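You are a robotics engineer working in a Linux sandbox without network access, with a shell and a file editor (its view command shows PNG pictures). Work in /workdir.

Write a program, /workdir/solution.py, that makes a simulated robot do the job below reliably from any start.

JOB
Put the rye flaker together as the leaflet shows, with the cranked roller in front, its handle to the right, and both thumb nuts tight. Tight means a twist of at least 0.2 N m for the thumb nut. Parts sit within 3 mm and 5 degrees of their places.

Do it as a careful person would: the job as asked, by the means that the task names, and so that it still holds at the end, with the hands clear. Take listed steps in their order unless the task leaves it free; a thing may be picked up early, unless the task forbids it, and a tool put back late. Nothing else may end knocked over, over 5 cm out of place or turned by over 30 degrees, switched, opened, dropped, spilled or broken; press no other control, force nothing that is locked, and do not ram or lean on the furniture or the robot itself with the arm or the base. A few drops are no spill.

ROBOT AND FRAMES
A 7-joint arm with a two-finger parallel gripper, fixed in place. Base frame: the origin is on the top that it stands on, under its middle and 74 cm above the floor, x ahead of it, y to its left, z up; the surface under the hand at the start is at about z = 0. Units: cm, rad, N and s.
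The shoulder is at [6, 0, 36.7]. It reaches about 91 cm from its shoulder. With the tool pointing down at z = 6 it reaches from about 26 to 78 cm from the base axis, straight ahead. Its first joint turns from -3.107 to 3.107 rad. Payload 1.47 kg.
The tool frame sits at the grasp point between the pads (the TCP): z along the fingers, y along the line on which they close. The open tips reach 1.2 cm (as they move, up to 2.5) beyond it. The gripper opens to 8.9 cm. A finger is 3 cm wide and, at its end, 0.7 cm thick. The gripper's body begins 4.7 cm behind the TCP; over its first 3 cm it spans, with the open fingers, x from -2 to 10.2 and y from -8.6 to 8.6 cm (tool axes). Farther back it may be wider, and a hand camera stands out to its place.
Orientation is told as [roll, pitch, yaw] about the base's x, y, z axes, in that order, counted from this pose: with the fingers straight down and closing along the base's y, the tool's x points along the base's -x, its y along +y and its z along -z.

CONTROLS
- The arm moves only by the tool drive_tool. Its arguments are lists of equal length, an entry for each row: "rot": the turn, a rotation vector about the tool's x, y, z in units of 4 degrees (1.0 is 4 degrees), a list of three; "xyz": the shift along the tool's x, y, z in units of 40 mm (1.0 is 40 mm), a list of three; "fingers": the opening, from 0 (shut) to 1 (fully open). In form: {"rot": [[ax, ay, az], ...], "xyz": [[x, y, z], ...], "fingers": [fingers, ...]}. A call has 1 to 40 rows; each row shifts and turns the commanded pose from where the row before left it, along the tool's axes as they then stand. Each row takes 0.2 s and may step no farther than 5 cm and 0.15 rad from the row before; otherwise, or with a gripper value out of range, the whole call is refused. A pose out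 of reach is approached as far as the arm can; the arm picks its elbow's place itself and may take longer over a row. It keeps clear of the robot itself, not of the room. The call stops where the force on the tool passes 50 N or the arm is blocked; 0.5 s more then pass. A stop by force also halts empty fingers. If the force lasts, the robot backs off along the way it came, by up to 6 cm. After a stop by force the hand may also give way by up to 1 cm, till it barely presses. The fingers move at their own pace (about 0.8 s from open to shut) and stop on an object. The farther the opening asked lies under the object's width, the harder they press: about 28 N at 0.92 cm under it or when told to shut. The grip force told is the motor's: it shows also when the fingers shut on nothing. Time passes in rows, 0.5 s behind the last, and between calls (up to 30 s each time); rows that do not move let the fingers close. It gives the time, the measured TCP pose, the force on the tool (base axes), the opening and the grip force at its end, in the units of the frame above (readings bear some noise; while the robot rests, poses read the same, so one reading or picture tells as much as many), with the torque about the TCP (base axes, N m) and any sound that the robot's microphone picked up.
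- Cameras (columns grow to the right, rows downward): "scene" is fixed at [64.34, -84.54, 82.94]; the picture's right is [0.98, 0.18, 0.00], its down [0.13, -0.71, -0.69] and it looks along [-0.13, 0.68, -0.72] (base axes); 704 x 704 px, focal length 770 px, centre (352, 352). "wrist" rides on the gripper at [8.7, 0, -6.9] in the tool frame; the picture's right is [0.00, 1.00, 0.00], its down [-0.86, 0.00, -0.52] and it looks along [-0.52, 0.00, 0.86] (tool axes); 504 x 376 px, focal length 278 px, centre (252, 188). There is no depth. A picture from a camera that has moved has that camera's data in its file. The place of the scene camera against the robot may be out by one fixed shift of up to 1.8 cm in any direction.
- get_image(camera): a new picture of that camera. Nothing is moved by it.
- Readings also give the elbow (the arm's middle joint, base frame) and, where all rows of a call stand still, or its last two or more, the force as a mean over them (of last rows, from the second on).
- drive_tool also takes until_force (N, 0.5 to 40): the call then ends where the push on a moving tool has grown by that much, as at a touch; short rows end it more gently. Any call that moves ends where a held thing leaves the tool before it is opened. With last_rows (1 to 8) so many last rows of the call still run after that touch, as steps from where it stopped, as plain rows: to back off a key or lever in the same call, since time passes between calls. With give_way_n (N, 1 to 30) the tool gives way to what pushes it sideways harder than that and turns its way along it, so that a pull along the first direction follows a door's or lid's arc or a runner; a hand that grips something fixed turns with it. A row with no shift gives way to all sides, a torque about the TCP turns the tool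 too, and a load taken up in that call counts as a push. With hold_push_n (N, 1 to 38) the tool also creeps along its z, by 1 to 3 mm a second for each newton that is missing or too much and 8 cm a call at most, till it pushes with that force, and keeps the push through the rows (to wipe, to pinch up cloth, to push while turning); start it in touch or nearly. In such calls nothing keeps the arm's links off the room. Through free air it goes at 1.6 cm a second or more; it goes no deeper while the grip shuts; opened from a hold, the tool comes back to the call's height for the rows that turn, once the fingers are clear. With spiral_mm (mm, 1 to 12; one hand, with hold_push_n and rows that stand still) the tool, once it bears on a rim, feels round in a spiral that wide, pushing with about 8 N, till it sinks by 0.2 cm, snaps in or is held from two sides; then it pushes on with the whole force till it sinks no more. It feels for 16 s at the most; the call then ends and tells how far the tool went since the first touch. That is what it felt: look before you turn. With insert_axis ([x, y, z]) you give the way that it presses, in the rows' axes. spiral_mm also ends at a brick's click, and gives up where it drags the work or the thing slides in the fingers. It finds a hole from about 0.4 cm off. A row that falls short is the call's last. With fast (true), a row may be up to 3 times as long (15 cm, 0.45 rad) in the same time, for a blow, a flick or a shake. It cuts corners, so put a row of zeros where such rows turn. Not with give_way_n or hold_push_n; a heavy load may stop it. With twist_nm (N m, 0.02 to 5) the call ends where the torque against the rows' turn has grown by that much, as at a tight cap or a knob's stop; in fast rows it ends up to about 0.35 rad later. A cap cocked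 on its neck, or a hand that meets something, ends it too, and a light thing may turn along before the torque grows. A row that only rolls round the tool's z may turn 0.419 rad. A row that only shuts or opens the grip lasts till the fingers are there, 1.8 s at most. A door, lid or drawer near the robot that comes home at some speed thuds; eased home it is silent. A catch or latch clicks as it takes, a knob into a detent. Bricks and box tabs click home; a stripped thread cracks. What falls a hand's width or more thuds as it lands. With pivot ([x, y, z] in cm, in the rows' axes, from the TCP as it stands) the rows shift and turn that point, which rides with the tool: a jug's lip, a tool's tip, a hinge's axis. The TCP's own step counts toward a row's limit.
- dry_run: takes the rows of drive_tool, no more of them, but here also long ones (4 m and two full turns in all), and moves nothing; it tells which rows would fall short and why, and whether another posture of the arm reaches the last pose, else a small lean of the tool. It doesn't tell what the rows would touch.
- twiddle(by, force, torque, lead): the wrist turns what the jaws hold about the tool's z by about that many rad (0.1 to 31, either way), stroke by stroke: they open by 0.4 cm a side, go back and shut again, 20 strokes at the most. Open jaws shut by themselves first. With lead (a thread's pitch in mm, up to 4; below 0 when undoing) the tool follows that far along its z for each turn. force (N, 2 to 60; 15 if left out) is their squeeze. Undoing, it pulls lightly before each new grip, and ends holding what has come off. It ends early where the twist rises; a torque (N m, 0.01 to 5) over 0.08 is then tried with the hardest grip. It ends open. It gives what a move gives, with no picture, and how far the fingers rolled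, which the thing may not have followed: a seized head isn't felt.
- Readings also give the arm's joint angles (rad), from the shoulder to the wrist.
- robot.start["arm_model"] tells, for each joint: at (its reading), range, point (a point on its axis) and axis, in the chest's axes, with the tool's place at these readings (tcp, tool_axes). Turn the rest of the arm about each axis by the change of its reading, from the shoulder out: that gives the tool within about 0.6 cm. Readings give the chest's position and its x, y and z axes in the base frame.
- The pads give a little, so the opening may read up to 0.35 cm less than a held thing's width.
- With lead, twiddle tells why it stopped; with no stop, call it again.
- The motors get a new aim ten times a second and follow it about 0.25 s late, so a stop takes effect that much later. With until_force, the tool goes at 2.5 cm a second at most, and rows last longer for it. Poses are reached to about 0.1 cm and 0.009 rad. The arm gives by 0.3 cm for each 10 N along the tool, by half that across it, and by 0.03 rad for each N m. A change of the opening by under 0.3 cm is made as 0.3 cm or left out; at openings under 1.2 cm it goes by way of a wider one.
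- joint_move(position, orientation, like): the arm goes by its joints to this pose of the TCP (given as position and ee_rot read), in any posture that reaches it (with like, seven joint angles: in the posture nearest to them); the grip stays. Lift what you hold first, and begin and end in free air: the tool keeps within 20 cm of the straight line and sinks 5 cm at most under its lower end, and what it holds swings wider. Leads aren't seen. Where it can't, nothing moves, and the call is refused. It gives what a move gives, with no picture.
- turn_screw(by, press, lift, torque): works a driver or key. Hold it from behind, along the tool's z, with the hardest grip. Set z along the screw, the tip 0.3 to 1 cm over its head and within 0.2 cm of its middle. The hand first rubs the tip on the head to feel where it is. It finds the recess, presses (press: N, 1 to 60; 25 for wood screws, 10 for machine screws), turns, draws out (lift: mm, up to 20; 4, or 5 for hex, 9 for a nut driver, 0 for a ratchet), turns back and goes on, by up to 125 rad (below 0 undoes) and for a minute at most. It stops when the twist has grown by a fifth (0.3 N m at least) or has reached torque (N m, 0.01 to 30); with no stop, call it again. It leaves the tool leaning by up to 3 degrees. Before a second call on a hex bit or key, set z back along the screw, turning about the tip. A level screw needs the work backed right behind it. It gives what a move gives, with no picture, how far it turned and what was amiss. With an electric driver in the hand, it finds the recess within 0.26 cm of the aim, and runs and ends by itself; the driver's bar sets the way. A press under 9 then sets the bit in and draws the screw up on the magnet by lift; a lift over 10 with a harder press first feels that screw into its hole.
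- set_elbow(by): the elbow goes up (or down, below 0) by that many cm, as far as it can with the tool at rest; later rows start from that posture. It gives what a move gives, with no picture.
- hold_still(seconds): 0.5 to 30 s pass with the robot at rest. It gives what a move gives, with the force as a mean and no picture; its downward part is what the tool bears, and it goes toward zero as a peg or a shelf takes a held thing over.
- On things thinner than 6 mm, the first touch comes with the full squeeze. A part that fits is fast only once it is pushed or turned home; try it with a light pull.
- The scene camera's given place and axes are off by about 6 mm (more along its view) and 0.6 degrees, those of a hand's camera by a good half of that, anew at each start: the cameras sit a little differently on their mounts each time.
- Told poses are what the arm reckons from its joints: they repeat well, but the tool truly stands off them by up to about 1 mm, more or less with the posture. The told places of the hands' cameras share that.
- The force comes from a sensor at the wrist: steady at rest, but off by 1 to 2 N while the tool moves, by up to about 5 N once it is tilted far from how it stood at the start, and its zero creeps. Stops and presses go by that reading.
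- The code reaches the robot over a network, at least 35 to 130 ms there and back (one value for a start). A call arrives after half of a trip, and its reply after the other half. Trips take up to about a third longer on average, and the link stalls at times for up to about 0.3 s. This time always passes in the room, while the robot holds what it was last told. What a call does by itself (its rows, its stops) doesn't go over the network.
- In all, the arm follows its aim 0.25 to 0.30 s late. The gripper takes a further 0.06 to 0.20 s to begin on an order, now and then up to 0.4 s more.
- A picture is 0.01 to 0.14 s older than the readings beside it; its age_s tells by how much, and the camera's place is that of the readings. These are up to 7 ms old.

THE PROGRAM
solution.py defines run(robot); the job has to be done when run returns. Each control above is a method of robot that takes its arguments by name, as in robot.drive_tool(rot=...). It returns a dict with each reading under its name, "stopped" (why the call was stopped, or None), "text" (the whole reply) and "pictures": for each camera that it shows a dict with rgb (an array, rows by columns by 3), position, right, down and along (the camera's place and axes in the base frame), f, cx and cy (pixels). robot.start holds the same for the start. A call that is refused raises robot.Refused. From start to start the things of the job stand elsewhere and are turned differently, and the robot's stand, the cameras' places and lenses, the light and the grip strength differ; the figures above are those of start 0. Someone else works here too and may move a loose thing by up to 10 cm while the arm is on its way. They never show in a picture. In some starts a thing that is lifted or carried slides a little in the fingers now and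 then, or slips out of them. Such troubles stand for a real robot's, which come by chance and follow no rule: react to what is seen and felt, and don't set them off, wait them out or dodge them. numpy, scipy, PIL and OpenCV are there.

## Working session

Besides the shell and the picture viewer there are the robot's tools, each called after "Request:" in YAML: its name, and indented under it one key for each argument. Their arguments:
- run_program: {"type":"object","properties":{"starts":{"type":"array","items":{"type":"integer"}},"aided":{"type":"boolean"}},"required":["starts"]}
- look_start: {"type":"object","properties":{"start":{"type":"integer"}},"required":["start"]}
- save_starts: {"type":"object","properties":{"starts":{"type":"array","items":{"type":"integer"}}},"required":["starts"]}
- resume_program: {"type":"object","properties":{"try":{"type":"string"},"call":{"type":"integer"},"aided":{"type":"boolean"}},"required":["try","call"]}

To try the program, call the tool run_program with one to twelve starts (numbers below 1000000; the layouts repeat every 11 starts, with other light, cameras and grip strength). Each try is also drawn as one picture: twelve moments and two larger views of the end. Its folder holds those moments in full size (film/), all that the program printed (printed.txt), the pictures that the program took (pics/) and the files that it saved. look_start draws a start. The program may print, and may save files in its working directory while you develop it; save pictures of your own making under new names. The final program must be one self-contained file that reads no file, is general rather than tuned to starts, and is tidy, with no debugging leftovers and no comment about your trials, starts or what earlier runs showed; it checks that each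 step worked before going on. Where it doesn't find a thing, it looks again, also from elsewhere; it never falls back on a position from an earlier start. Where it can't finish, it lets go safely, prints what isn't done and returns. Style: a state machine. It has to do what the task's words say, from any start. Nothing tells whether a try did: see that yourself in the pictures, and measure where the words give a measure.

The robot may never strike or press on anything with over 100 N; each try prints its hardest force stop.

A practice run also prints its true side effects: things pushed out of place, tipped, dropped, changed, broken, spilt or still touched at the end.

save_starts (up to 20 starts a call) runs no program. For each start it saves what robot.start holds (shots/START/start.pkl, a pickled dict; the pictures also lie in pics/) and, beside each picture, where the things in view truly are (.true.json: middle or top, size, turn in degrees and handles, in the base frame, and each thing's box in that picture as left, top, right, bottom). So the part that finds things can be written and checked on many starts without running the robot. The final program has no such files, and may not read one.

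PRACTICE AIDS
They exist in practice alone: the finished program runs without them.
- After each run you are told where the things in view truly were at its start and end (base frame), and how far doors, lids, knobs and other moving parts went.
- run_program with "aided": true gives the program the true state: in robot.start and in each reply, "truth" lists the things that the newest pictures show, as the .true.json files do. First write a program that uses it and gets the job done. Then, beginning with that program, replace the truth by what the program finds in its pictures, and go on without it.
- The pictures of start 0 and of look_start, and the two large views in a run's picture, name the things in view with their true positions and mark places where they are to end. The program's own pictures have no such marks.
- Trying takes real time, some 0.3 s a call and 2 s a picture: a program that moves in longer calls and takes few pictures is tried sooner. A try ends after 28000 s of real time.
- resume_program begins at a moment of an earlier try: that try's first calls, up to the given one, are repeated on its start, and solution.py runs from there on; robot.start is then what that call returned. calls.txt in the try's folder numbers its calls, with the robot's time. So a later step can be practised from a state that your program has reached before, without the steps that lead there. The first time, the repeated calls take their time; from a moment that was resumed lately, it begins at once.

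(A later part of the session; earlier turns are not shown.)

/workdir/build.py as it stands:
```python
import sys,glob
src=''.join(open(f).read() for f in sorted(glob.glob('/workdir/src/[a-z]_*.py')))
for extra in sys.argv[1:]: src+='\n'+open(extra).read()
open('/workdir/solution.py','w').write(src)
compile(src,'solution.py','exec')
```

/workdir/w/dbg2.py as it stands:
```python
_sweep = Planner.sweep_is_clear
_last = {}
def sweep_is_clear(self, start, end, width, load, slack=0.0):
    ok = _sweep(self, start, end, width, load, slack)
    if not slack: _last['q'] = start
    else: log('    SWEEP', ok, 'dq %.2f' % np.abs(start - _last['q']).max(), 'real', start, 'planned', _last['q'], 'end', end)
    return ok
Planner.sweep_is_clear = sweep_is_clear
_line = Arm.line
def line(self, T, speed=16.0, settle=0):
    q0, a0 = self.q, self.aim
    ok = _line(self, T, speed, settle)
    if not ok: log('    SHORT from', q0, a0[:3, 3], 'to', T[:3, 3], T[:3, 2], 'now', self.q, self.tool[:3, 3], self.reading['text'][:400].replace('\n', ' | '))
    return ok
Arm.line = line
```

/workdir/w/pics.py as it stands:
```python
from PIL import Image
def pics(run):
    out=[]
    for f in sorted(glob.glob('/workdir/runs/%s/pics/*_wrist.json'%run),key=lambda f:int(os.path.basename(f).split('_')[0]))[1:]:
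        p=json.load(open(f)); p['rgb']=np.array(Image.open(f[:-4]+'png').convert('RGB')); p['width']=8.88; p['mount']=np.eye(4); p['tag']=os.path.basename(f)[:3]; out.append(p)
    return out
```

Request:
run_program:
  starts: [108,109,110,111,112,113,114,115,116,117,118]

```text
start 108: the program ran to its end; ended at 1307 s after 712 calls; force stops 0; side effects: none; picture: runs/049_start108/film.png
truly, at the start (base frame, cm): flaker frame middle [37.6, -21.7, 6.9], turned -51.0 degrees; enamel catcher middle [38.2, 18.5, 1.7], turned -133.0 degrees; bronze bearing middle [29.1, -7.9, 1.5], turned 27.0 degrees; black keeper middle [22.3, 10.6, 1.3], turned 50.0 degrees; green panel middle [48.0, 4.9, 3.3], turned -22.0 degrees; bronze bearing middle [51.6, 22.8, 1.5], turned 13.0 degrees; black keeper middle [41.9, -4.5, 1.3], turned -155.0 degrees; green panel middle [50.1, 10.0, 3.3], turned -22.0 degrees; cranked roller middle [73.1, -21.3, 5.4], turned -57.0 degrees; plain roller middle [77.9, -14.6, 7.8], turned -57.0 degrees; top plate middle [56.5, -43.1, 1.1], turned 132.0 degrees; copper hopper middle [73.1, -47.3, 3.6], turned -15.0 degrees; thumb nut middle [61.7, -33.6, 0.8], turned 161.0 degrees; thumb nut middle [50.0, -26.7, 0.8], turned -28.0 degrees
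truly, at the end (base frame, cm): flaker frame middle [37.5, -21.7, 6.9], turned -51.0 degrees; enamel catcher middle [38.5, -20.9, 3.1], turned -51.0 degrees; bronze bearing middle [42.1, -23.7, 7.5], turned -51.0 degrees; black keeper middle [42.1, -23.6, 10.3], turned -51.0 degrees; green panel middle [35.4, -23.4, 8.8], turned -51.0 degrees; cranked roller middle [39.6, -23.9, 6.1], turned -51.0 degrees; plain roller middle [40.9, -19.0, 8.5], turned -51.0 degrees; top plate middle [39.3, -20.3, 12.7], turned -51.0 degrees; copper hopper middle [39.4, -20.3, 16.0], turned 129.0 degrees; thumb nut middle [32.5, -20.0, 13.2], turned 65.0 degrees; thumb nut middle [46.1, -20.5, 13.2], turned -79.0 degrees; panel holder middle [49.0, 7.4, 1.1], turned -22.0 degrees; roller rest middle [74.6, -16.7, 4.0], turned -57.0 degrees
trouble: the bearing is no longer before the fingers
trouble: the keeper has left the fingers
the flaker is together

start 109: the program ran to its end; ended at 1001 s after 479 calls; force stops 0; side effects: none; picture: runs/049_start109/film.png
truly, at the start (base frame, cm): flaker frame middle [44.6, 5.8, 6.9], turned -118.0 degrees; enamel catcher middle [77.0, 31.1, 1.7], turned 106.0 degrees; bronze bearing middle [65.3, 32.1, 1.5], turned 138.0 degrees; black keeper middle [53.6, 28.5, 1.3], turned -59.0 degrees; green panel middle [55.0, 18.9, 3.3], turned -133.0 degrees; bronze bearing middle [45.6, 30.4, 1.5], turned 84.0 degrees; black keeper middle [37.9, 41.9, 1.3], turned -6.0 degrees; green panel middle [59.1, 15.1, 3.3], turned -133.0 degrees; cranked roller middle [20.0, -6.4, 5.4], turned -158.0 degrees; plain roller middle [25.6, -12.4, 7.8], turned -158.0 degrees; top plate middle [32.2, 24.2, 1.1], turned 171.0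 degrees; copper hopper middle [12.6, -28.3, 3.6], turned 121.0 degrees; thumb nut middle [26.9, 10.3, 0.8], turned -169.0 degrees; thumb nut middle [34.1, -2.8, 0.8], turned -95.0 degrees; panel holder middle [57.1, 17.0, 1.1], turned -133.0 degrees; leaflet middle [60.7, -11.2, 13.3], turned -135.0 degrees
truly, at the end (base frame, cm): flaker frame middle [44.6, 5.8, 6.9], turned -118.0 degrees; enamel catcher middle [45.7, 5.3, 3.1], turned -118.0 degrees; green panel middle [42.1, 7.1, 8.8], turned 62.0 degrees; bronze bearing middle [48.6, 8.7, 7.5], turned -118.0 degrees; black keeper middle [48.7, 8.6, 10.3], turned 62.0 degrees; cranked roller middle [43.4, 3.2, 6.1], turned -118.0 degrees; plain roller middle [48.3, 3.8, 8.5], turned 62.0 degrees; top plate middle [46.6, 4.7, 12.7], turned -118.0 degrees; copper hopper middle [46.6, 4.7, 16.0], turned -119.0 degrees; thumb nut middle [44.2, 11.1, 13.2], turned 131.0 degrees; leaflet middle [60.7, -11.2, 13.3], turned -135.0 degrees; panel holder middle [57.0, 17.0, 1.1], turned -133.0 degrees; roller rest middle [24.2, -8.8, 4.0], turned -158.0 degrees
the flaker is together

start 110: the program ran to its end; ended at 1149 s after 549 calls; force stops 0; side effects: none; picture: runs/049_start110/film.png
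truly, at the start (base frame, cm): flaker frame middle [47.2, -15.1, 6.9], turned -49.0 degrees; enamel catcher middle [20.9, -5.9, 1.7], turned -131.0 degrees; bronze bearing middle [38.3, -6.5, 1.5], turned 151.0 degrees; black keeper middle [36.5, 22.7, 1.3], turned -60.0 degrees; green panel middle [43.8, 0.8, 3.3], turned -43.0 degrees; bronze bearing middle [55.8, 4.8, 1.5], turned 35.0 degrees; black keeper middle [46.9, 12.9, 1.3], turned -124.0 degrees; green panel middle [47.6, 4.9, 3.3], turned -43.0 degrees; cranked roller middle [70.9, -22.4, 5.4], turned -43.0 degrees; plain roller middle [74.0, -14.8, 7.8], turned -43.0 degrees; top plate middle [61.9, -39.0, 1.1], turned 44.0 degrees; copper hopper middle [76.5, -44.4, 3.6], turned -41.0 degrees; thumb nut middle [50.2, -29.3, 0.8], turned -90.0 degrees; thumb nut middle [60.1, -24.7, 0.8], turned -52.0 degrees; panel holder middle [45.7, 2.8, 1.1], turned -43.0 degrees
truly, at the end (base frame, cm): flaker frame middle [47.2, -15.1, 6.9], turned -49.0 degrees; enamel catcher middle [48.1, -14.3, 3.1], turned -49.0 degrees; bronze bearing middle [51.9, -16.9, 7.5], turned -49.0 degrees; black keeper middle [51.8, -16.9, 10.3], turned 131.0 degrees; green panel middle [45.2, -16.9, 8.8], turned 131.0 degrees; cranked roller middle [49.5, -17.3, 6.1], turned -48.0 degrees; plain roller middle [50.5, -12.2, 8.5], turned -49.0 degrees; top plate middle [48.9, -13.6, 12.7], turned -49.0 degrees; copper hopper middle [48.9, -13.6, 16.0], turned 132.0 degrees; thumb nut middle [42.1, -13.6, 13.2], turned -159.0 degrees; thumb nut middle [55.7, -13.6, 13.2], turned -146.0 degrees; panel holder middle [45.7, 2.8, 1.1], turned -43.0 degrees; roller rest middle [71.3, -17.6, 4.0], turned -43.0 degrees; leaflet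 middle [71.3, 7.7, 13.3], turned -45.0 degrees
trouble: the catcher has left the fingers
trouble: the plate has left the fingers
the flaker is together

start 111: the program ran to its end; ended at 1100 s after 539 calls; force stops 0; side effects: none; picture: runs/049_start111/film.png
truly, at the start (base frame, cm): flaker frame middle [46.4, -15.0, 6.9], turned 87.0 degrees; enamel catcher middle [81.6, -23.9, 1.7], turned 49.0 degrees; bronze bearing middle [64.4, -5.8, 1.5], turned -8.0 degrees; black keeper middle [52.9, -37.6, 1.3], turned -85.0 degrees; green panel middle [59.4, -25.5, 3.3], turned -180.0 degrees; bronze bearing middle [74.1, -7.5, 1.5], turned 2.0 degrees; black keeper middle [49.6, -1.4, 1.3], turned 121.0 degrees; green panel middle [59.5, -31.0, 3.3], turned -180.0 degrees; cranked roller middle [19.8, -27.6, 5.4], turned 173.0 degrees; plain roller middle [21.8, -35.6, 7.8], turned 173.0 degrees; top plate middle [23.7, -5.8, 1.1], turned -55.0 degrees; copper hopper middle [1.8, -25.0, 3.6], turned -24.0 degrees; thumb nut middle [40.6, -31.0, 0.8], turned 97.0 degrees; thumb nut middle [31.0, -17.6, 0.8], turned -21.0 degrees
truly, at the end (base frame, cm): flaker frame middle [46.4, -15.0, 6.9], turned 87.0 degrees; enamel catcher middle [45.2, -14.9, 3.1], turned 87.0 degrees; black keeper middle [44.4, -10.5, 10.3], turned -94.0 degrees; green panel middle [49.1, -15.2, 8.8], turned 86.0 degrees; bronze bearing middle [44.4, -10.4, 7.5], turned 86.0 degrees; cranked roller middle [46.4, -11.9, 6.1], turned 86.0 degrees; plain roller middle [42.1, -14.7, 8.5], turned 86.0 degrees; top plate middle [44.2, -14.8, 12.7], turned -93.0 degrees; copper hopper middle [44.2, -14.9, 16.0], turned -93.0 degrees; thumb nut middle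 [48.9, -19.7, 13.2], turned 153.0 degrees; thumb nut middle [39.3, -10.1, 13.2], turned 63.0 degrees; panel holder middle [59.5, -28.2, 1.1], turned -180.0 degrees; roller rest middle [22.3, -31.8, 4.0], turned 172.0 degrees; leaflet middle [42.1, -51.2, 13.3], turned 180.0 degrees
the flaker is together

start 112: the program ran to its end; ended at 1026 s after 507 calls; force stops 0; side effects: none; picture: runs/049_start112/film.png
truly, at the start (base frame, cm): flaker frame middle [57.7, -0.8, 6.9], turned 152.0 degrees; enamel catcher middle [45.9, 11.7, 1.7], turned 145.0 degrees; bronze bearing middle [34.3, 25.3, 1.5], turned 140.0 degrees; black keeper middle [57.1, 34.6, 1.3], turned -134.0 degrees; green panel middle [68.3, 13.8, 3.3], turned -133.0 degrees; bronze bearing middle [48.1, 26.9, 1.5], turned -97.0 degrees; black keeper middle [56.7, 47.6, 1.3], turned 97.0 degrees; green panel middle [72.4, 10.1, 3.3], turned -133.0 degrees; cranked roller middle [37.9, -17.0, 5.4], turned -116.0 degrees; plain roller middle [46.1, -17.7, 7.8], turned -116.0 degrees; top plate middle [23.5, -1.3, 1.1], turned -20.0 degrees; copper hopper middle [24.2, -29.1, 3.6], turned -66.0 degrees; thumb nut middle [31.8, 7.7, 0.8], turned -101.0 degrees; thumb nut middle [38.2, -3.6, 0.8], turned -164.0 degrees
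truly, at the end (base frame, cm): flaker frame middle [57.7, -0.8, 6.9], turned 152.0 degrees; enamel catcher middle [57.2, -1.8, 3.1], turned 152.0 degrees; bronze bearing middle [52.8, -0.6, 7.5], turned -28.0 degrees; green panel middle [58.9, 1.7, 8.8], turned -28.0 degrees; black keeper middle [52.7, -0.7, 10.3], turned 152.0 degrees; cranked roller middle [54.9, 0.5, 6.1], turned 151.0 degrees; plain roller middle [55.8, -4.5, 8.5], turned -28.0 degrees; top plate middle [56.6, -2.7, 12.7], turned -28.0 degrees; copper hopper middle [56.6, -2.8, 16.0], turned -28.0 degrees; thumb nut middle [50.3, -5.1, 13.2], turned 102.0 degrees; thumb nut middle [63.0, -0.4, 13.2], turned -65.0 degrees; leaflet middle [68.8, -17.9, 13.3], turned -135.0 degrees; panel holder middle [70.4, 12.0, 1.1], turned -132.0 degrees; roller rest middle [42.6, -15.9, 4.0], turned -116.0 degrees
trouble: the bearing has left the fingers
the flaker is together

start 113: the program ran to its end; ended at 262 s after 112 calls; force stops 0; side effects: none; picture: runs/049_start113/film.png
truly, at the start (base frame, cm): flaker frame middle [37.1, 32.2, 6.9], turned -106.0 degrees; enamel catcher middle [47.4, 64.5, 1.7], turned -14.0 degrees; bronze bearing middle [43.2, 17.4, 1.5], turned 72.0 degrees; black keeper middle [37.5, 71.9, 1.3], turned -21.0 degrees; green panel middle [24.4, 47.8, 3.3], turned -95.0 degrees; bronze bearing middle [18.6, 34.4, 1.5], turned 12.0 degrees; black keeper middle [18.8, 63.3, 1.3], turned 142.0 degrees; green panel middle [29.9, 47.2, 3.3], turned -95.0 degrees; cranked roller middle [37.9, 1.9, 5.4], turned -96.0 degrees; plain roller middle [45.8, 4.0, 7.8], turned -96.0 degrees; top plate middle [23.5, 4.8, 1.1], turned -16.0 degrees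; copper hopper middle [25.0, -10.9, 3.6], turned -97.0 degrees; thumb nut middle [9.3, 31.0, 0.8], turned 142.0 degrees; thumb nut middle [28.2, 19.5, 0.8], turned 123.0 degrees; roller rest middle [42.0, 4.4, 4.0], turned -96.0 degrees; leaflet middle [60.9, 30.0, 13.3], turned -90.0 degrees
truly, at the end (base frame, cm): flaker frame middle [37.1, 32.2, 6.9], turned -106.0 degrees; enamel catcher middle [42.3, 53.9, 1.7], turned -15.0 degrees; bronze bearing middle [43.2, 17.4, 1.5], turned 72.0 degrees; black keeper middle [37.5, 71.9, 1.3], turned -21.0 degrees; green panel middle [24.4, 47.8, 3.3], turned -95.0 degrees; bronze bearing middle [18.6, 34.4, 1.5], turned 12.0 degrees; black keeper middle [18.8, 63.3, 1.3], turned 142.0 degrees; green panel middle [29.9, 47.2, 3.3], turned -95.0 degrees; cranked roller middle [37.9, 1.9, 5.4], turned -96.0 degrees; plain roller middle [45.8, 4.0, 7.8], turned -96.0 degrees; top plate middle [23.5, 4.8, 1.1], turned -16.0 degrees; copper hopper middle [25.0, -10.9, 3.6], turned -97.0 degrees; thumb nut middle [9.3, 31.0, 0.8], turned 142.0 degrees; thumb nut middle [28.2, 19.5, 0.8], turned 123.0 degrees; panel holder middle [27.2, 47.5, 1.1], turned -95.0 degrees; leaflet middle [60.9, 30.0, 13.3], turned -90.0 degrees
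no way to bring the catcher to its seat
not done: catcher, bearing, bearing, cranked roller, plain roller, keeper, keeper, panel, panel, plate, nut, nut, hopper

start 114: the program ran to its end; ended at 937 s after 468 calls; force stops 0; side effects: none; picture: runs/049_start114/film.png
truly, at the start (base frame, cm): flaker frame middle [55.2, 2.5, 6.9], turned 49.0 degrees; enamel catcher middle [80.1, 26.3, 1.7], turned -92.0 degrees; bronze bearing middle [47.7, 30.2, 1.5], turned -154.0 degrees; black keeper middle [41.8, 25.4, 1.3], turned -161.0 degrees; green panel middle [68.9, 12.7, 3.3], turned -153.0 degrees; bronze bearing middle [58.4, 24.3, 1.5], turned 76.0 degrees; black keeper middle [73.6, 39.8, 1.3], turned -129.0 degrees; green panel middle [71.4, 7.8, 3.3], turned -153.0 degrees; cranked roller middle [39.2, -15.2, 5.4], turned -135.0 degrees; plain roller middle [46.7, -18.5, 7.8], turned -135.0 degrees; top plate middle [25.4, 10.9, 1.1], turned 124.0 degrees; copper hopper middle [20.7, -17.5, 3.6], turned -134.0 degrees; thumb nut middle [43.4, 12.1, 0.8], turned -109.0 degrees; thumb nut middle [40.4, 8.1, 0.8], turned 162.0 degrees
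truly, at the end (base frame, cm): flaker frame middle [55.2, 2.5, 6.9], turned 49.0 degrees; enamel catcher middle [54.3, 3.3, 3.1], turned 49.0 degrees; bronze bearing middle [56.5, 7.3, 7.5], turned 49.0 degrees; black keeper middle [56.5, 7.3, 10.3], turned -132.0 degrees; green panel middle [49.9, 7.4, 8.8], turned -131.0 degrees; cranked roller middle [57.2, 4.9, 6.1], turned 48.0 degrees; plain roller middle [52.1, 5.4, 8.5], turned 49.0 degrees; top plate middle [53.5, 4.1, 12.7], turned 49.0 degrees; copper hopper middle [53.6, 4.1, 16.0], turned -131.0 degrees; thumb nut middle [52.7, 10.8, 13.2], turned 177.0 degrees; panel holder middle [70.1, 10.3, 1.1], turned -152.0 degrees; leaflet middle [71.1, -14.3, 13.3], turned -133.0 degrees; roller rest middle [44.0, -15.7, 4.0], turned -135.0 degrees
the flaker is together

start 115: the program ran to its end; ended at 1007 s after 509 calls; force stops 0; side effects: none; picture: runs/049_start115/film.png
truly, at the start (base frame, cm): flaker frame middle [34.9, -40.6, 6.9], turned 97.0 degrees; enamel catcher middle [65.9, -51.8, 1.7], turned 65.0 degrees; bronze bearing middle [66.7, -22.0, 1.5], turned -123.0 degrees; black keeper middle [59.9, -27.8, 1.3], turned 90.0 degrees; green panel middle [52.7, -35.9, 3.3], turned -179.0 degrees; bronze bearing middle [72.9, -31.6, 1.5], turned -6.0 degrees; black keeper middle [42.4, -9.3, 1.3], turned 65.0 degrees; green panel middle [52.9, -41.4, 3.3], turned -179.0 degrees; cranked roller middle [10.5, -37.2, 5.4], turned 179.0 degrees; plain roller middle [13.4, -44.9, 7.8], turned 179.0 degrees; top plate middle [9.7, -23.8, 1.1], turned -105.0 degrees; copper hopper middle [0.0, -46.0, 3.6], turned -81.0 degrees; thumb nut middle [29.6, -26.9, 0.8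], turned -2.0 degrees; thumb nut middle [34.5, -28.7, 0.8], turned 173.0 degrees
truly, at the end (base frame, cm): flaker frame middle [34.9, -40.6, 6.9], turned 97.0 degrees; enamel catcher middle [33.7, -40.7, 3.1], turned 97.0 degrees; black keeper middle [32.1, -36.5, 10.3], turned 97.0 degrees; green panel middle [37.6, -40.3, 8.8], turned -83.0 degrees; bronze bearing middle [32.2, -36.4, 7.5], turned -83.0 degrees; cranked roller middle [34.4, -37.6, 6.1], turned 97.0 degrees; plain roller middle [30.6, -41.1, 8.5], turned 97.0 degrees; top plate middle [32.6, -40.8, 12.7], turned -83.0 degrees; copper hopper middle [32.6, -40.8, 16.0], turned -83.0 degrees; thumb nut middle [27.0, -36.9, 13.2], turned 81.0 degrees; thumb nut middle [38.2, -44.7, 13.2], turned -121.0 degrees; leaflet middle [34.4, -60.2, 13.3], turned -178.0 degrees; panel holder middle [52.8, -38.5, 1.1], turned -178.0 degrees; roller rest middle [13.4, -41.0, 4.0], turned 179.0 degrees
the flaker is together

start 116: the program ran to its end; ended at 1024 s after 485 calls; force stops 0; side effects: none; picture: runs/049_start116/film.png
truly, at the start (base frame, cm): flaker frame middle [38.0, -32.8, 6.9], turned -175.0 degrees; enamel catcher middle [70.2, -37.5, 1.7], turned 58.0 degrees; bronze bearing middle [33.1, -16.2, 1.5], turned -1.0 degrees; black keeper middle [32.0, -7.0, 1.3], turned 139.0 degrees; green panel middle [52.5, -32.5, 3.3], turned 180.0 degrees; bronze bearing middle [72.4, -25.6, 1.5], turned -123.0 degrees; black keeper middle [33.2, -47.5, 1.3], turned 114.0 degrees; green panel middle [52.5, -38.0, 3.3], turned 180.0 degrees; cranked roller middle [10.2, -35.6, 5.4], turned -170.0 degrees; plain roller middle [14.5, -42.7, 7.8], turned -170.0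 degrees; top plate middle [14.1, -19.4, 1.1], turned 33.0 degrees; copper hopper middle [-3.8, -35.6, 3.6], turned -178.0 degrees; thumb nut middle [28.1, -18.9, 0.8], turned 79.0 degrees; thumb nut middle [24.8, -31.6, 0.8], turned -77.0 degrees; roller rest middle [13.8, -38.8, 4.0], turned -170.0 degrees; leaflet middle [38.7, -61.1, 13.3], turned -180.0 degrees
truly, at the end (base frame, cm): flaker frame middle [38.0, -32.8, 6.9], turned -175.0 degrees; enamel catcher middle [38.1, -34.0, 3.1], turned -175.0 degrees; bronze bearing middle [42.6, -34.7, 7.5], turned -175.0 degrees; green panel middle [37.7, -30.1, 8.8], turned -175.0 degrees; black keeper middle [42.6, -34.7, 10.3], turned -174.0 degrees; cranked roller middle [34.9, -33.4, 6.1], turned -175.0 degrees; plain roller middle [38.3, -37.1, 8.5], turned -175.0 degrees; top plate middle [38.1, -35.1, 12.7], turned -175.0 degrees; copper hopper middle [38.1, -35.1, 16.0], turned 5.0 degrees; thumb nut middle [42.2, -29.6, 13.2], turned 80.0 degrees; panel holder middle [52.5, -35.3, 1.1], turned -180.0 degrees; leaflet middle [38.7, -61.1, 13.3], turned -180.0 degrees; roller rest middle [13.8, -38.8, 4.0], turned -170.0 degrees
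the flaker is together

start 117: the program ran to its end; ended at 1177 s after 561 calls; force stops 0; side effects: none; picture: runs/049_start117/film.png
truly, at the start (base frame, cm): flaker frame middle [54.7, -29.4, 6.9], turned 178.0 degrees; enamel catcher middle [76.0, -28.8, 1.7], turned 100.0 degrees; bronze bearing middle [38.6, -35.6, 1.5], turned -168.0 degrees; black keeper middle [46.8, -44.7, 1.3], turned -65.0 degrees; green panel middle [70.9, -36.3, 3.3], turned 176.0 degrees; bronze bearing middle [67.4, -16.7, 1.5], turned -99.0 degrees; black keeper middle [76.4, -10.5, 1.3], turned -117.0 degrees; green panel middle [70.6, -41.7, 3.3], turned 176.0 degrees; cranked roller middle [23.6, -37.5, 5.4], turned -180.0 degrees; plain roller middle [26.7, -45.1, 7.8], turned -180.0 degrees; top plate middle [25.6, -25.7, 1.1], turned -74.0 degrees; copper hopper middle [5.7, -41.8, 3.6], turned -66.0 degrees; thumb nut middle [45.8, -15.9, 0.8], turned 180.0 degrees; thumb nut middle [44.4, -30.3, 0.8], turned -50.0 degrees; roller rest middle [26.6, -41.3, 4.0], turned -180.0 degrees; leaflet middle [50.3, -59.5, 13.3], turned 179.0 degrees
truly, at the end (base frame, cm): flaker frame middle [54.7, -29.4, 6.9], turned 178.0 degrees; enamel catcher middle [54.6, -30.6, 3.1], turned 178.0 degrees; black keeper middle [59.0, -31.8, 10.3], turned -2.0 degrees; green panel middle [54.7, -26.7, 8.8], turned 178.0 degrees; bronze bearing middle [59.0, -31.8, 7.5], turned -2.0 degrees; cranked roller middle [51.6, -29.5, 6.1], turned 178.0 degrees; plain roller middle [54.6, -33.8, 8.5], turned -2.0 degrees; top plate middle [54.5, -31.7, 12.7], turned -2.0 degrees; copper hopper middle [54.6, -31.7, 16.0], turned -2.0 degrees; thumb nut middle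 [59.2, -26.7, 13.2], turned -20.0 degrees; panel holder middle [70.8, -39.0, 1.1], turned 176.0 degrees; leaflet middle [50.3, -59.5, 13.3], turned 179.0 degrees; roller rest middle [26.6, -41.2, 4.0], turned 180.0 degrees
trouble: the nut has left the fingers
trouble: the nut is no longer before the fingers
the flaker is together

start 118: the program ran to its end; ended at 1056 s after 527 calls; force stops 0; side effects: none; picture: runs/049_start118/film.png
truly, at the start (base frame, cm): flaker frame middle [42.3, -33.3, 6.9], turned -165.0 degrees; enamel catcher middle [75.0, -45.5, 1.7], turned 161.0 degrees; bronze bearing middle [50.7, -12.0, 1.5], turned -128.0 degrees; black keeper middle [67.0, -30.2, 1.3], turned 125.0 degrees; green panel middle [60.4, -37.7, 3.3], turned -169.0 degrees; bronze bearing middle [61.6, -22.8, 1.5], turned -59.0 degrees; black keeper middle [56.0, -1.6, 1.3], turned 78.0 degrees; green panel middle [61.4, -43.1, 3.3], turned -169.0 degrees; cranked roller middle [15.2, -36.7, 5.4], turned -164.0 degrees; plain roller middle [20.2, -43.3, 7.8], turned -164.0 degrees; top plate middle [16.4, -17.3, 1.1], turned -108.0 degrees; copper hopper middle [-2.3, -36.4, 3.6], turned -50.0 degrees; thumb nut middle [24.5, -28.5, 0.8], turned 173.0 degrees; thumb nut middle [30.0, -37.9, 0.8], turned -158.0 degrees; roller rest middle [19.1, -39.5, 4.0], turned -164.0 degrees; leaflet middle [37.6, -59.3, 13.3], turned 178.0 degrees
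truly, at the end (base frame, cm): flaker frame middle [42.3, -33.3, 6.9], turned -165.0 degrees; enamel catcher middle [42.5, -34.5, 3.1], turned -165.0 degrees; bronze bearing middle [47.1, -34.4, 7.5], turned 14.0 degrees; green panel middle [41.5, -30.7, 8.8], turned 14.0 degrees; black keeper middle [47.1, -34.4, 10.3], turned -166.0 degrees; cranked roller middle [39.3, -34.3, 6.1], turned -166.0 degrees; plain roller middle [43.4, -37.5, 8.5], turned 14.0 degrees; top plate middle [42.9, -35.5, 12.7], turned 14.0 degrees; copper hopper middle [42.9, -35.5, 16.0], turned 14.0 degrees; thumb nut middle [45.9, -29.4, 13.2], turned 25.0 degrees; leaflet middle [37.6, -59.3, 13.3], turned 178.0 degrees; panel holder middle [60.9, -40.5, 1.1], turned -169.0 degrees; roller rest middle [19.1, -39.5, 4.0], turned -164.0 degrees
the flaker is together
```

View /workdir/runs/049_start113/film.png

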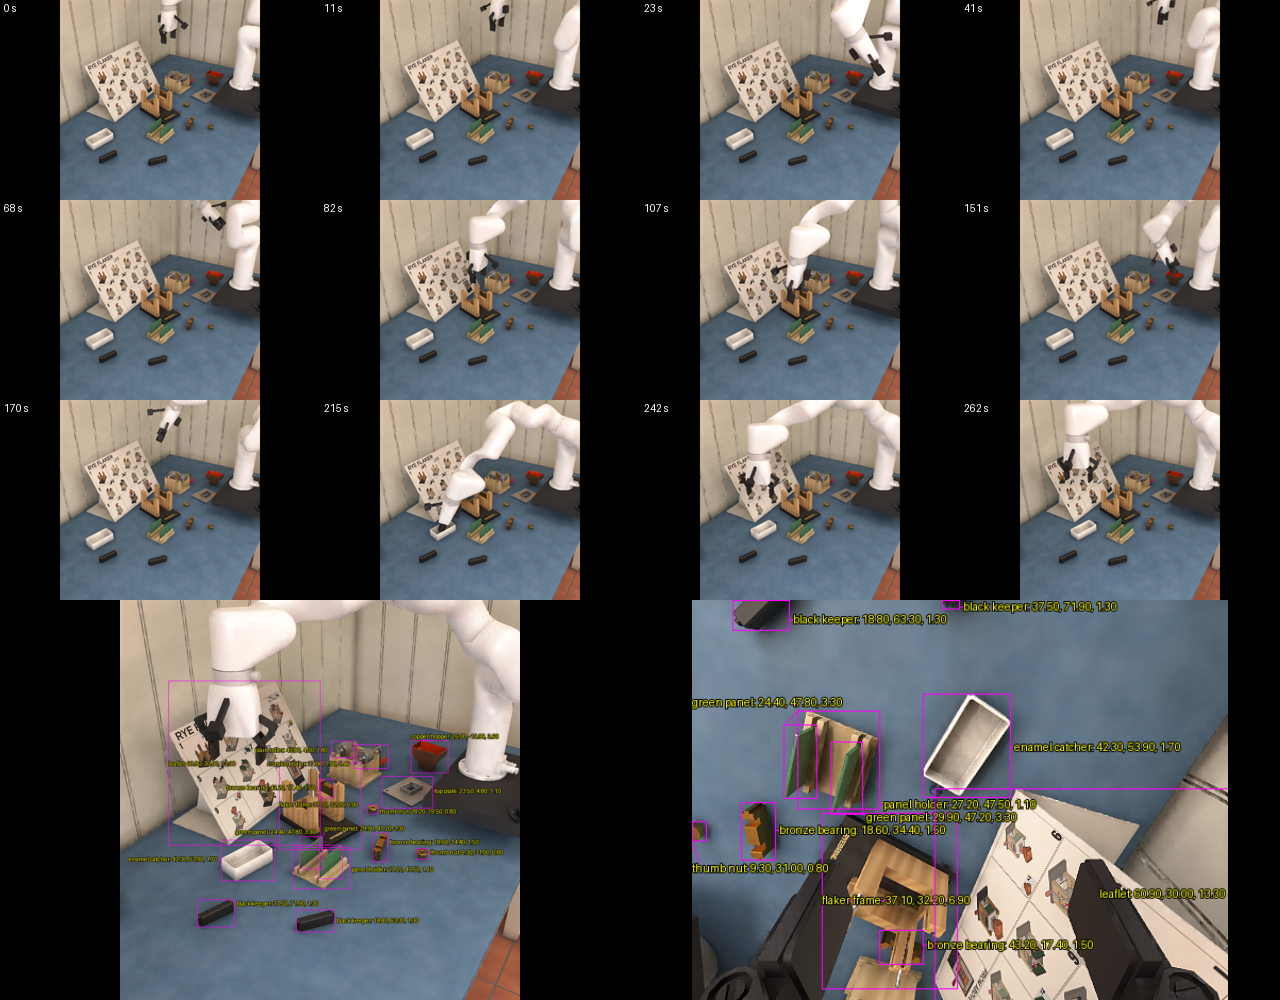

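```bash
cd /workdir; ls runs/049_start113 runs/049_start113/pics | head -70; cut -c1-150 runs/049_start113/calls.txt | tail -62; cat w/t73.py
```

```text
runs/049_start113:
calls.txt
film
film.png
pics
printed.txt
solution.py

runs/049_start113/pics:
000_scene.json
000_scene.png
000_wrist.json
000_wrist.png
008_wrist.json
008_wrist.png
012_wrist.json
012_wrist.png
016_wrist.json
016_wrist.png
020_wrist.json
020_wrist.png
023_wrist.json
023_wrist.png
027_wrist.json
027_wrist.png
030_wrist.json
030_wrist.png
034_wrist.json
034_wrist.png
037_wrist.json
037_wrist.png
043_wrist.json
043_wrist.png
049_wrist.json
049_wrist.png
053_wrist.json
053_wrist.png
056_wrist.json
056_wrist.png
060_wrist.json
060_wrist.png
064_wrist.json
064_wrist.png
068_wrist.json
068_wrist.png
072_wrist.json
072_wrist.png
077_wrist.json
077_wrist.png
081_wrist.json
081_wrist.png
084_wrist.json
084_wrist.png
088_wrist.json
088_wrist.png
091_wrist.json
091_wrist.png
094_wrist.json
094_wrist.png
099_wrist.json
099_wrist.png
102_wrist.json
102_wrist.png
105_wrist.json
105_wrist.png
119_wrist.json
119_wrist.png
122_wrist.json
122_wrist.png
126_wrist.json
51 105.8 s joint_move
52 105.9 s get_image
53 106.8 s drive_tool
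54 109.8 s joint_move
55 109.9 s get_image
56 140.8 s drive_tool
57 145.9 s joint_move
58 146.0 s get_image
59 146.9 s drive_tool
60 151.1 s joint_move
61 155.0 s joint_move
62 155.1 s get_image
63 160.1 s drive_tool
64 164.2 s joint_move
65 164.3 s get_image
66 165.2 s drive_tool
67 166.9 s joint_move
68 167.1 s get_image
69 168.0 s drive_tool
70 170.5 s joint_move
71 170.6 s get_image
72 171.5 s drive_tool
73 173.1 s joint_move
74 173.2 s get_image
75 174.2 s drive_tool
76 176.5 s joint_move
77 176.6 s get_image
78 178.3 s drive_tool
79 180.2 s joint_move
80 181.8 s joint_move
81 181.9 s get_image
82 182.8 s drive_tool
83 184.8 s joint_move
84 185.0 s get_image
85 186.7 s drive_tool
86 187.9 s joint_move
87 188.0 s get_image
88 199.7 s drive_tool
89 201.4 s joint_move
90 202.5 s drive_tool
91 205.6 s drive_tool
92 208.3 s drive_tool
93 209.1 s drive_tool
94 214.5 s drive_tool
95 216.3 s drive_tool
96 218.0 s drive_tool
97 219.2 s drive_tool
98 221.0 s joint_move
99 221.1 s get_image
100 222.0 s drive_tool
101 224.7 s joint_move
102 224.8 s get_image
103 225.6 s drive_tool
104 230.1 s joint_move
105 230.2 s get_image
106 234.7 s drive_tool
107 238.4 s joint_move
108 238.5 s get_image
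109 239.3 s drive_tool
110 242.3 s joint_move
111 242.4 s get_image
112 262.1 s drive_tool
exec(open('/workdir/w/L.py').read()); exec(open('/workdir/w/pics.py').read())
run,a,b=sys.argv[1],float(sys.argv[2]),float(sys.argv[3])
calls=[l.split() for l in open('/workdir/runs/%s/calls.txt'%run)]
times=[(int(c[0]),float(c[1])) for c in calls if c[3]=='get_image']
P=pics(run); ims=[]
for p,(n,t) in zip(P,times):
    if a<=t<=b:
        v=View(p); T=v.told@inverse(HAND_CAMERA)
        print(p['tag'],'call',n,t,T[:3,3],'tilt %d'%np.degrees(np.arccos(min(1,-T[2,2]))))
        im=cv2.resize(p['rgb'][...,::-1],None,fx=.66,fy=.66); cv2.putText(im,'%s %ds'%(p['tag'],t),(5,20),0,.6,(0,255,255),2); ims.append(im)
while len(ims)%4: ims.append(ims[0]*0)
cv2.imwrite(sys.argv[4],np.vstack([np.hstack(ims[i:i+4]) for i in range(0,len(ims),4)]))
```

```bash
cd /workdir && python3 build.py w/dbg.py w/dbg2.py
```

```text
(no output)
```

Request:
run_program:
  starts: [113]

```text
start 113: the program ran to its end; ended at 201 s after 80 calls; force stops 0; side effects: none; picture: runs/050_start113/film.png
truly, at the start (base frame, cm): flaker frame middle [37.1, 32.2, 6.9], turned -106.0 degrees; enamel catcher middle [47.4, 64.5, 1.7], turned -14.0 degrees; bronze bearing middle [43.2, 17.4, 1.5], turned 72.0 degrees; black keeper middle [37.5, 71.9, 1.3], turned -21.0 degrees; green panel middle [24.4, 47.8, 3.3], turned -95.0 degrees; bronze bearing middle [18.6, 34.4, 1.5], turned 12.0 degrees; black keeper middle [18.8, 63.3, 1.3], turned 142.0 degrees; green panel middle [29.9, 47.2, 3.3], turned -95.0 degrees; cranked roller middle [37.9, 1.9, 5.4], turned -96.0 degrees; plain roller middle [45.8, 4.0, 7.8], turned -96.0 degrees; top plate middle [23.5, 4.8, 1.1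], turned -16.0 degrees; copper hopper middle [25.0, -10.9, 3.6], turned -97.0 degrees; thumb nut middle [9.3, 31.0, 0.8], turned 142.0 degrees; thumb nut middle [28.2, 19.5, 0.8], turned 123.0 degrees; roller rest middle [42.0, 4.4, 4.0], turned -96.0 degrees; leaflet middle [60.9, 30.0, 13.3], turned -90.0 degrees
truly, at the end (base frame, cm): flaker frame middle [37.1, 32.2, 6.9], turned -106.0 degrees; enamel catcher middle [42.4, 53.9, 1.7], turned -15.0 degrees; bronze bearing middle [43.2, 17.4, 1.5], turned 72.0 degrees; black keeper middle [37.5, 71.9, 1.3], turned -21.0 degrees; green panel middle [24.4, 47.8, 3.3], turned -95.0 degrees; bronze bearing middle [18.6, 34.4, 1.5], turned 12.0 degrees; black keeper middle [18.8, 63.3, 1.3], turned 142.0 degrees; green panel middle [29.9, 47.2, 3.3], turned -95.0 degrees; cranked roller middle [37.9, 1.9, 5.4], turned -96.0 degrees; plain roller middle [45.8, 4.0, 7.8], turned -96.0 degrees; top plate middle [23.5, 4.8, 1.1], turned -16.0 degrees; copper hopper middle [25.0, -10.9, 3.6], turned -97.0 degrees; thumb nut middle [9.3, 31.0, 0.8], turned 142.0 degrees; thumb nut middle [28.2, 19.5, 0.8], turned 123.0 degrees; panel holder middle [27.2, 47.5, 1.1], turned -95.0 degrees; leaflet middle [60.9, 30.0, 13.3], turned -90.0 degrees
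no way to bring the catcher to its seat
not done: catcher, bearing, bearing, cranked roller, plain roller, keeper, keeper, panel, panel, plate, nut, nut, hopper
```

```bash
cd /workdir && grep -v "drive\|joint\|SWEEP\|picture\|    fit" runs/050_start113/log.txt | cut -c1-600 | tail -50
```

```text
== rise None None
4 set_e 0 {'by': 20.0} t 7.2 [45.03 10.06 36.05] F [-0.2  0.1  0.2] w 8.87 0.0 q [ 0.7 -0.3 -0.4  2.2 -0.1  1.2 -0.4]  {'out of reach, approached as far as the arm can': 'row 1'}
== survey None None
    among frame 0.64 [39.12 31.39 -0.03] up 1.00
   cpu 16.2
== calibrate None None
   cpu 3.9
    mount [ 0.   -0.12 -0.24] [ 0.15 -0.06 -0.17]
== find None None
    among rest 0.72 [42.    4.52 -0.01] up 1.00
    among holder 0.52 [27.49 47.57 -0.01] up 1.00
    among holder 0.63 [27.12 47.6  -0.03] up 1.00
    among plate 0.84 [23.63  4.75 -0.02] up 1.00
    among catcher 0.85 [47.62 65.61  0.  ] up 1.00
    among hopper 0.75 [ 25.11 -10.74   0.01] up 1.00
    among bearing 0.83 [18.64 34.34  0.  ] up 1.00
    among bearing 0.84 [43.19 17.45 -0.02] up 1.00
    among keeper 0.86 [18.77 63.31 -0.01] up 1.00
    among keeper 0.84 [37.41 72.04  0.  ] up 1.00
    among nut 0.76 [ 9.34 31.13 -0.01] up 1.00
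    among nut 0.85 [28.33 19.59 -0.01] up 1.00
   cpu 49.5
    leaflet [51.11 29.8 ] -90 | frame [39.24 31.55] 73 | rest [42.    4.52] 83 | cranked roller [38.24  4.89] -96 | plain roller [45.84  4.06] 83 | holder [27.12 47.59] 84 | panel [24.38 47.75] -95 | panel [29.83 47.25] -95 | plate [23.63  4.75] 163 | catcher [47.62 65.61] -13 | hopper [ 25.11 -10.74] 82 | bearing [18.64 34.34] 11 | bearing [43.19 17.45] 71 | keeper [18.77 63.31] 141 | keeper [37.41 72.04] 159 | nut [ 9.34 31.13] -16 | nut [28.33 19.59] 45 missing []
== plan catcher None
   cpu 5.3
== drag catcher catcher
== plan catcher catcher
== find catcher catcher
    among catcher 0.81 [42.61 54.81 -0.  ] up 1.00
    among catcher 0.87 [42.63 54.85  3.4 ] up -1.00
   cpu 14.5
    leaflet [51.11 29.8 ] -90 | frame [39.24 31.55] 73 | rest [42.    4.52] 83 | cranked roller [38.24  4.89] -96 | plain roller [45.84  4.06] 83 | holder [27.14 47.47] 84 | panel [24.4  47.62] -95 | panel [29.84 47.13] -95 | plate [23.63  4.75] 163 | hopper [ 25.11 -10.74] 82 | bearing [18.64 34.34] 11 | bearing [43.19 17.45] 71 | keeper [18.77 63.31] 141 | keeper [37.37 71.96] 159 | nut [ 9.34 31.13] -16 | nut [28.33 19.59] 45 | catcher [42.63 54.85] -14 missing []
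== plan catcher catcher
   cpu 5.1
== drag catcher catcher
>>> no way to bring the catcher to its seat
== give_up catcher catcher
>>> not done: catcher, bearing, bearing, cranked roller, plain roller, keeper, keeper, panel, panel, plate, nut, nut, hopper
```

```bash
cd /workdir && grep -n "picture\|==\|fit frame" runs/050_start113/log.txt | head -70 | cut -c1-130; grep -n -B1 -A28 "^def frame_shape\|\"frame\":" src/c_parts.py | head -120; cat w/show.py
```

```text
1:== rise None None
6:== survey None None
10:7 picture 0
14:10 picture 1
18:13 picture 2
22:16 picture 3
26:19 picture 4
30:22 picture 5
34:25 picture 6
38:28 picture 7
42:31 picture 8
47:35 picture 9
79:== calibrate None None
84:40 picture 10
88:43 picture 11
92:46 picture 12
96:49 picture 13
97:    fit frame score 0.70 d [ 0.18 -0.07 -0.  ] r [ 0.   -0.02  0.15]
98:    fit frame score 0.70 d [ 0.  0. -0.] r [ 0.   -0.01  0.02]
99:    fit frame score 0.70 d [ 0.  0. -0.] r [ 0.   -0.01  0.02]
100:    fit frame score 0.70 d [ 0.  0. -0.] r [ 0.   -0.01  0.02]
101:    fit frame score 0.70 d [ 0.  0. -0.] r [ 0.   -0.    0.02]
106:== find None None
118:52 picture 14
122:55 picture 15
219:== plan catcher None
221:== drag catcher catcher
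231:== plan catcher catcher
232:== find catcher catcher
237:67 picture 16
241:70 picture 17
245:73 picture 18
250:76 picture 19
254:79 picture 20
258:== plan catcher catcher
260:== drag catcher catcher
262:== give_up catcher catcher
13-
14:def frame_shape():
15-    solids = [box(6.0, (-11.5, 7.0), (0, FLOOR)), box(3.6, (5.5, 6.0), (FLOOR, 3.95))]
16-    posts = (SILL, POST_TOP)
17-    for a in SIDES:
18-        rail = [(a * 2.87, -5.1), (a * 3.3, -6.0), (a * 3.6, -6.0), (a * 3.6, 5.5), (a * 2.87, 5.5)]
19-        solids += [box((a * 3.6, a * 5.2), 6.0, (FLOOR, SILL)),
20-                   loft([p + (FLOOR,) for p in rail], [p + (2.45,) for p in rail]),
21-                   rod((*(a * STUD), POST_TOP), (*(a * STUD), STUD_TOP), 0.24)]
22-        for b in SIDES:
23-            solids += [box((a * 3.6, a * 4.05), (b * 3.6, b * 4.0), posts),
24-                       box((a * 4.75, a * 5.2), (b * 3.6, b * 4.0), posts),
25-                       box((a * 4.0, a * 5.2), (b * 4.0, b * 6.0), posts),
26-                       box((a * 3.6, a * 4.0), (b * 4.0, b * 4.75), posts),
27-                       box((a * 3.6, a * 4.0), (b * 5.25, b * 6.0), posts)]
28-    return Shape(solids)
29-
30-
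31-def catcher_shape():
32-    """Its edges are rounded: only its foot, its knob and the outline of its rim show sharply."""
33-    sides = [((s * 2.69, -4.9), (s * 2.69, 4.9)) for s in SIDES] + [((-2.2, s * 5.39), (2.2, s * 5.39)) for s in SIDES]
34-    soft = [rod((*a, 3.29), (*b, 3.29), 0.11) for a, b in sides] + walls((2.78, 5.48), (2.6, 5.3), (0.3, 3.29))
35-    foot = Solid(box(2.69, 5.39, (0, 0.3)).corners, [np.array([(*a, 0), (*b, 0)]) for a, b in sides])
36-    knob = [rod((0, -5.5, 1.8), (0, -6.5, 1.8), 0.47), rod((0, -6.5, 1.8), (0, -7.45, 1.8), 0.87)]
37-    return Shape([Solid(solid.corners, tube=solid.tube) for solid in soft] + [foot] + knob)
38-
39-
40-def tongues(height):
41-    return [box(0.3, (s * 3.55, s * 3.95), (0, height)) for s in SIDES]
42-
--
90-SHAPES = {
91:    "frame": frame_shape(),
92-    "catcher": catcher_shape(),
93-    "bearing": bearing_shape(),
94-    "cranked roller": roller_shape(True),
95-    "plain roller": roller_shape(False),
96-    "keeper": Shape([box(0.8, 3.55, (0, 2.5))] + tongues(2.5), step=0.15),
97-    "panel": Shape([box(3.95, 0.2, (0, 5.6))], step=0.15),
98-    "plate": plate_shape(),
99-    "nut": Shape([rod((0, 0, 0.4), (0, 0, 1.6), 1.3), rod((0, 0, 0), (0, 0, 0.4), 0.75)],
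100-                 [((0, 0, z), UP, 0.36) for z in (0, 1.6)], step=0.1),
101-    "hopper": hopper_shape(),
102-    "rest": rest_shape(),
103-    "holder": holder_shape(),
104-    "leaflet": leaflet_shape(),
105-}
106-
107:COLOURS = {"frame": "wood", "rest": "wood", "holder": "wood", "leaflet": "pale", "catcher": "pale",
108-           "bearing": "bronze", "cranked roller": "pale", "plain roller": "pale", "keeper": "black",
109-           "panel": "green", "plate": "pale", "nut": "bronze", "hopper": "copper"}
110-
111-# A spot of another colour that tells which way round a thing is.
112-MARKS = {"catcher": ("blue", (0, -7.0, 1.8)), "cranked roller": ("red", (9.4, 0, -5.85))}
113-
114-# In how many turns about its z a thing looks the same.
115:TURNS = dict.fromkeys(SHAPES, 2) | {"frame": 1, "leaflet": 1, "catcher": 1, "cranked roller": 1, "nut": 12}
116-
117-# What a carrier holds at the start, and its slots.
118-CARRIED = {"rest": (("cranked roller", "plain roller"), [(0, s * 3.85, 7.8) for s in SIDES]),
119-           "holder": (("panel", "panel"), [(0, s * 2.75, 0.5) for s in SIDES])}
120-CARRIER = {kind: carrier for carrier, (kinds, _) in CARRIED.items() for kind in kinds}
121-
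122-# The other ways in which a part may come to lie: turned about its x or y by so many degrees, and
123-# how many times it has to be taken and turned from there till it is upright.
124-TIPPED = {"catcher": [(0, -90, 1), (1, 90, 2), (1, -90, 2), (1, 180, 2)],
125-          "bearing": [(1, 90, 1), (1, 180, 2)], "keeper": [(1, 90, 1)], "panel": [(0, 90, 1)],
126-          "cranked roller": [(0, 78.7, 1), (0, -78.7, 1)], "nut": [(1, 38, 1), (1, 90, 1), (1, 180, 2)],
127-          "hopper": [(1, 75.6, 1), (0, 64.4, 1), (0, 180, 2)]}
128-
129-
130-def resting(kind, turn):
131-    """The pose of a thing that rests on the table with this turn, its middle over the origin."""
132-    x, y, _ = placed(turn, SHAPES[kind].middle)
133-    return shifted(turn, (-x, -y, -placed(turn, SHAPES[kind].corners)[:, 2].min()))
134-
135-
136-def ranked_lies(kind):
137-    return [(turns, resting(kind, spin(axis, np.radians(angle))))
138-            for axis, angle, turns in [(0, 0, 0)] + TIPPED.get(kind, [])]
139-
140-
141-def lies(kind):
142-    """The ways in which a thing can lie on the bare table."""
143-    return [lie for _, lie in ranked_lies(kind)[kind in ("cranked roller", "panel"):]]
exec(open('/workdir/w/L.py').read())
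# show.py run idx[,idx..] [k] [raw]
sh=load(sys.argv[1]+'/'); ims=[]
k=float(sys.argv[3]) if len(sys.argv)>3 else 1.5
for i in map(int,sys.argv[2].split(',')):
    p=sh[i]; v=View(p,p['mount'] if p['cam']=='wrist' else None)
    tool=v.told@inverse(HAND_CAMERA); v.blockers=[(finger_shape(p['width']),tool)] if p['cam']=='wrist' else []
    items=[(SHAPES[a],T) for a,T in p['things']]
    if p['held']:
        H=tool@p['held'][1]; c=[j for j,(a,T) in enumerate(p['things']) if a==p['held'][0]]
        j=p.get('held_index',c[0]); items[j]=(items[j][0],H)
    im=cv2.resize(np.ascontiguousarray(v.rgb[:,:,::-1]),None,fx=k,fy=k,interpolation=cv2.INTER_CUBIC)
    if 'raw' not in sys.argv:
      for shape,T in items:
        P,_=visible_edges(shape,T,v,[o for o in items if o[1] is not T])
        for a in (v.project(placed(T,P))+.5)*k-.5: cv2.circle(im,(int(a[0]*8),int(a[1]*8)),6,(255,0,255),-1,cv2.LINE_AA,3)
    cv2.putText(im,'%d: %s'%(i,p['tag']),(3,14),0,.5,(0,255,255)); ims.append(im)
n=2 if k>1.1 else 3
while len(ims)%n and len(ims)>n: ims.append(ims[0]*0)
cv2.imwrite('/workdir/w/a.png',np.vstack([np.hstack(ims[i:i+n]) for i in range(0,len(ims),n)]))
```

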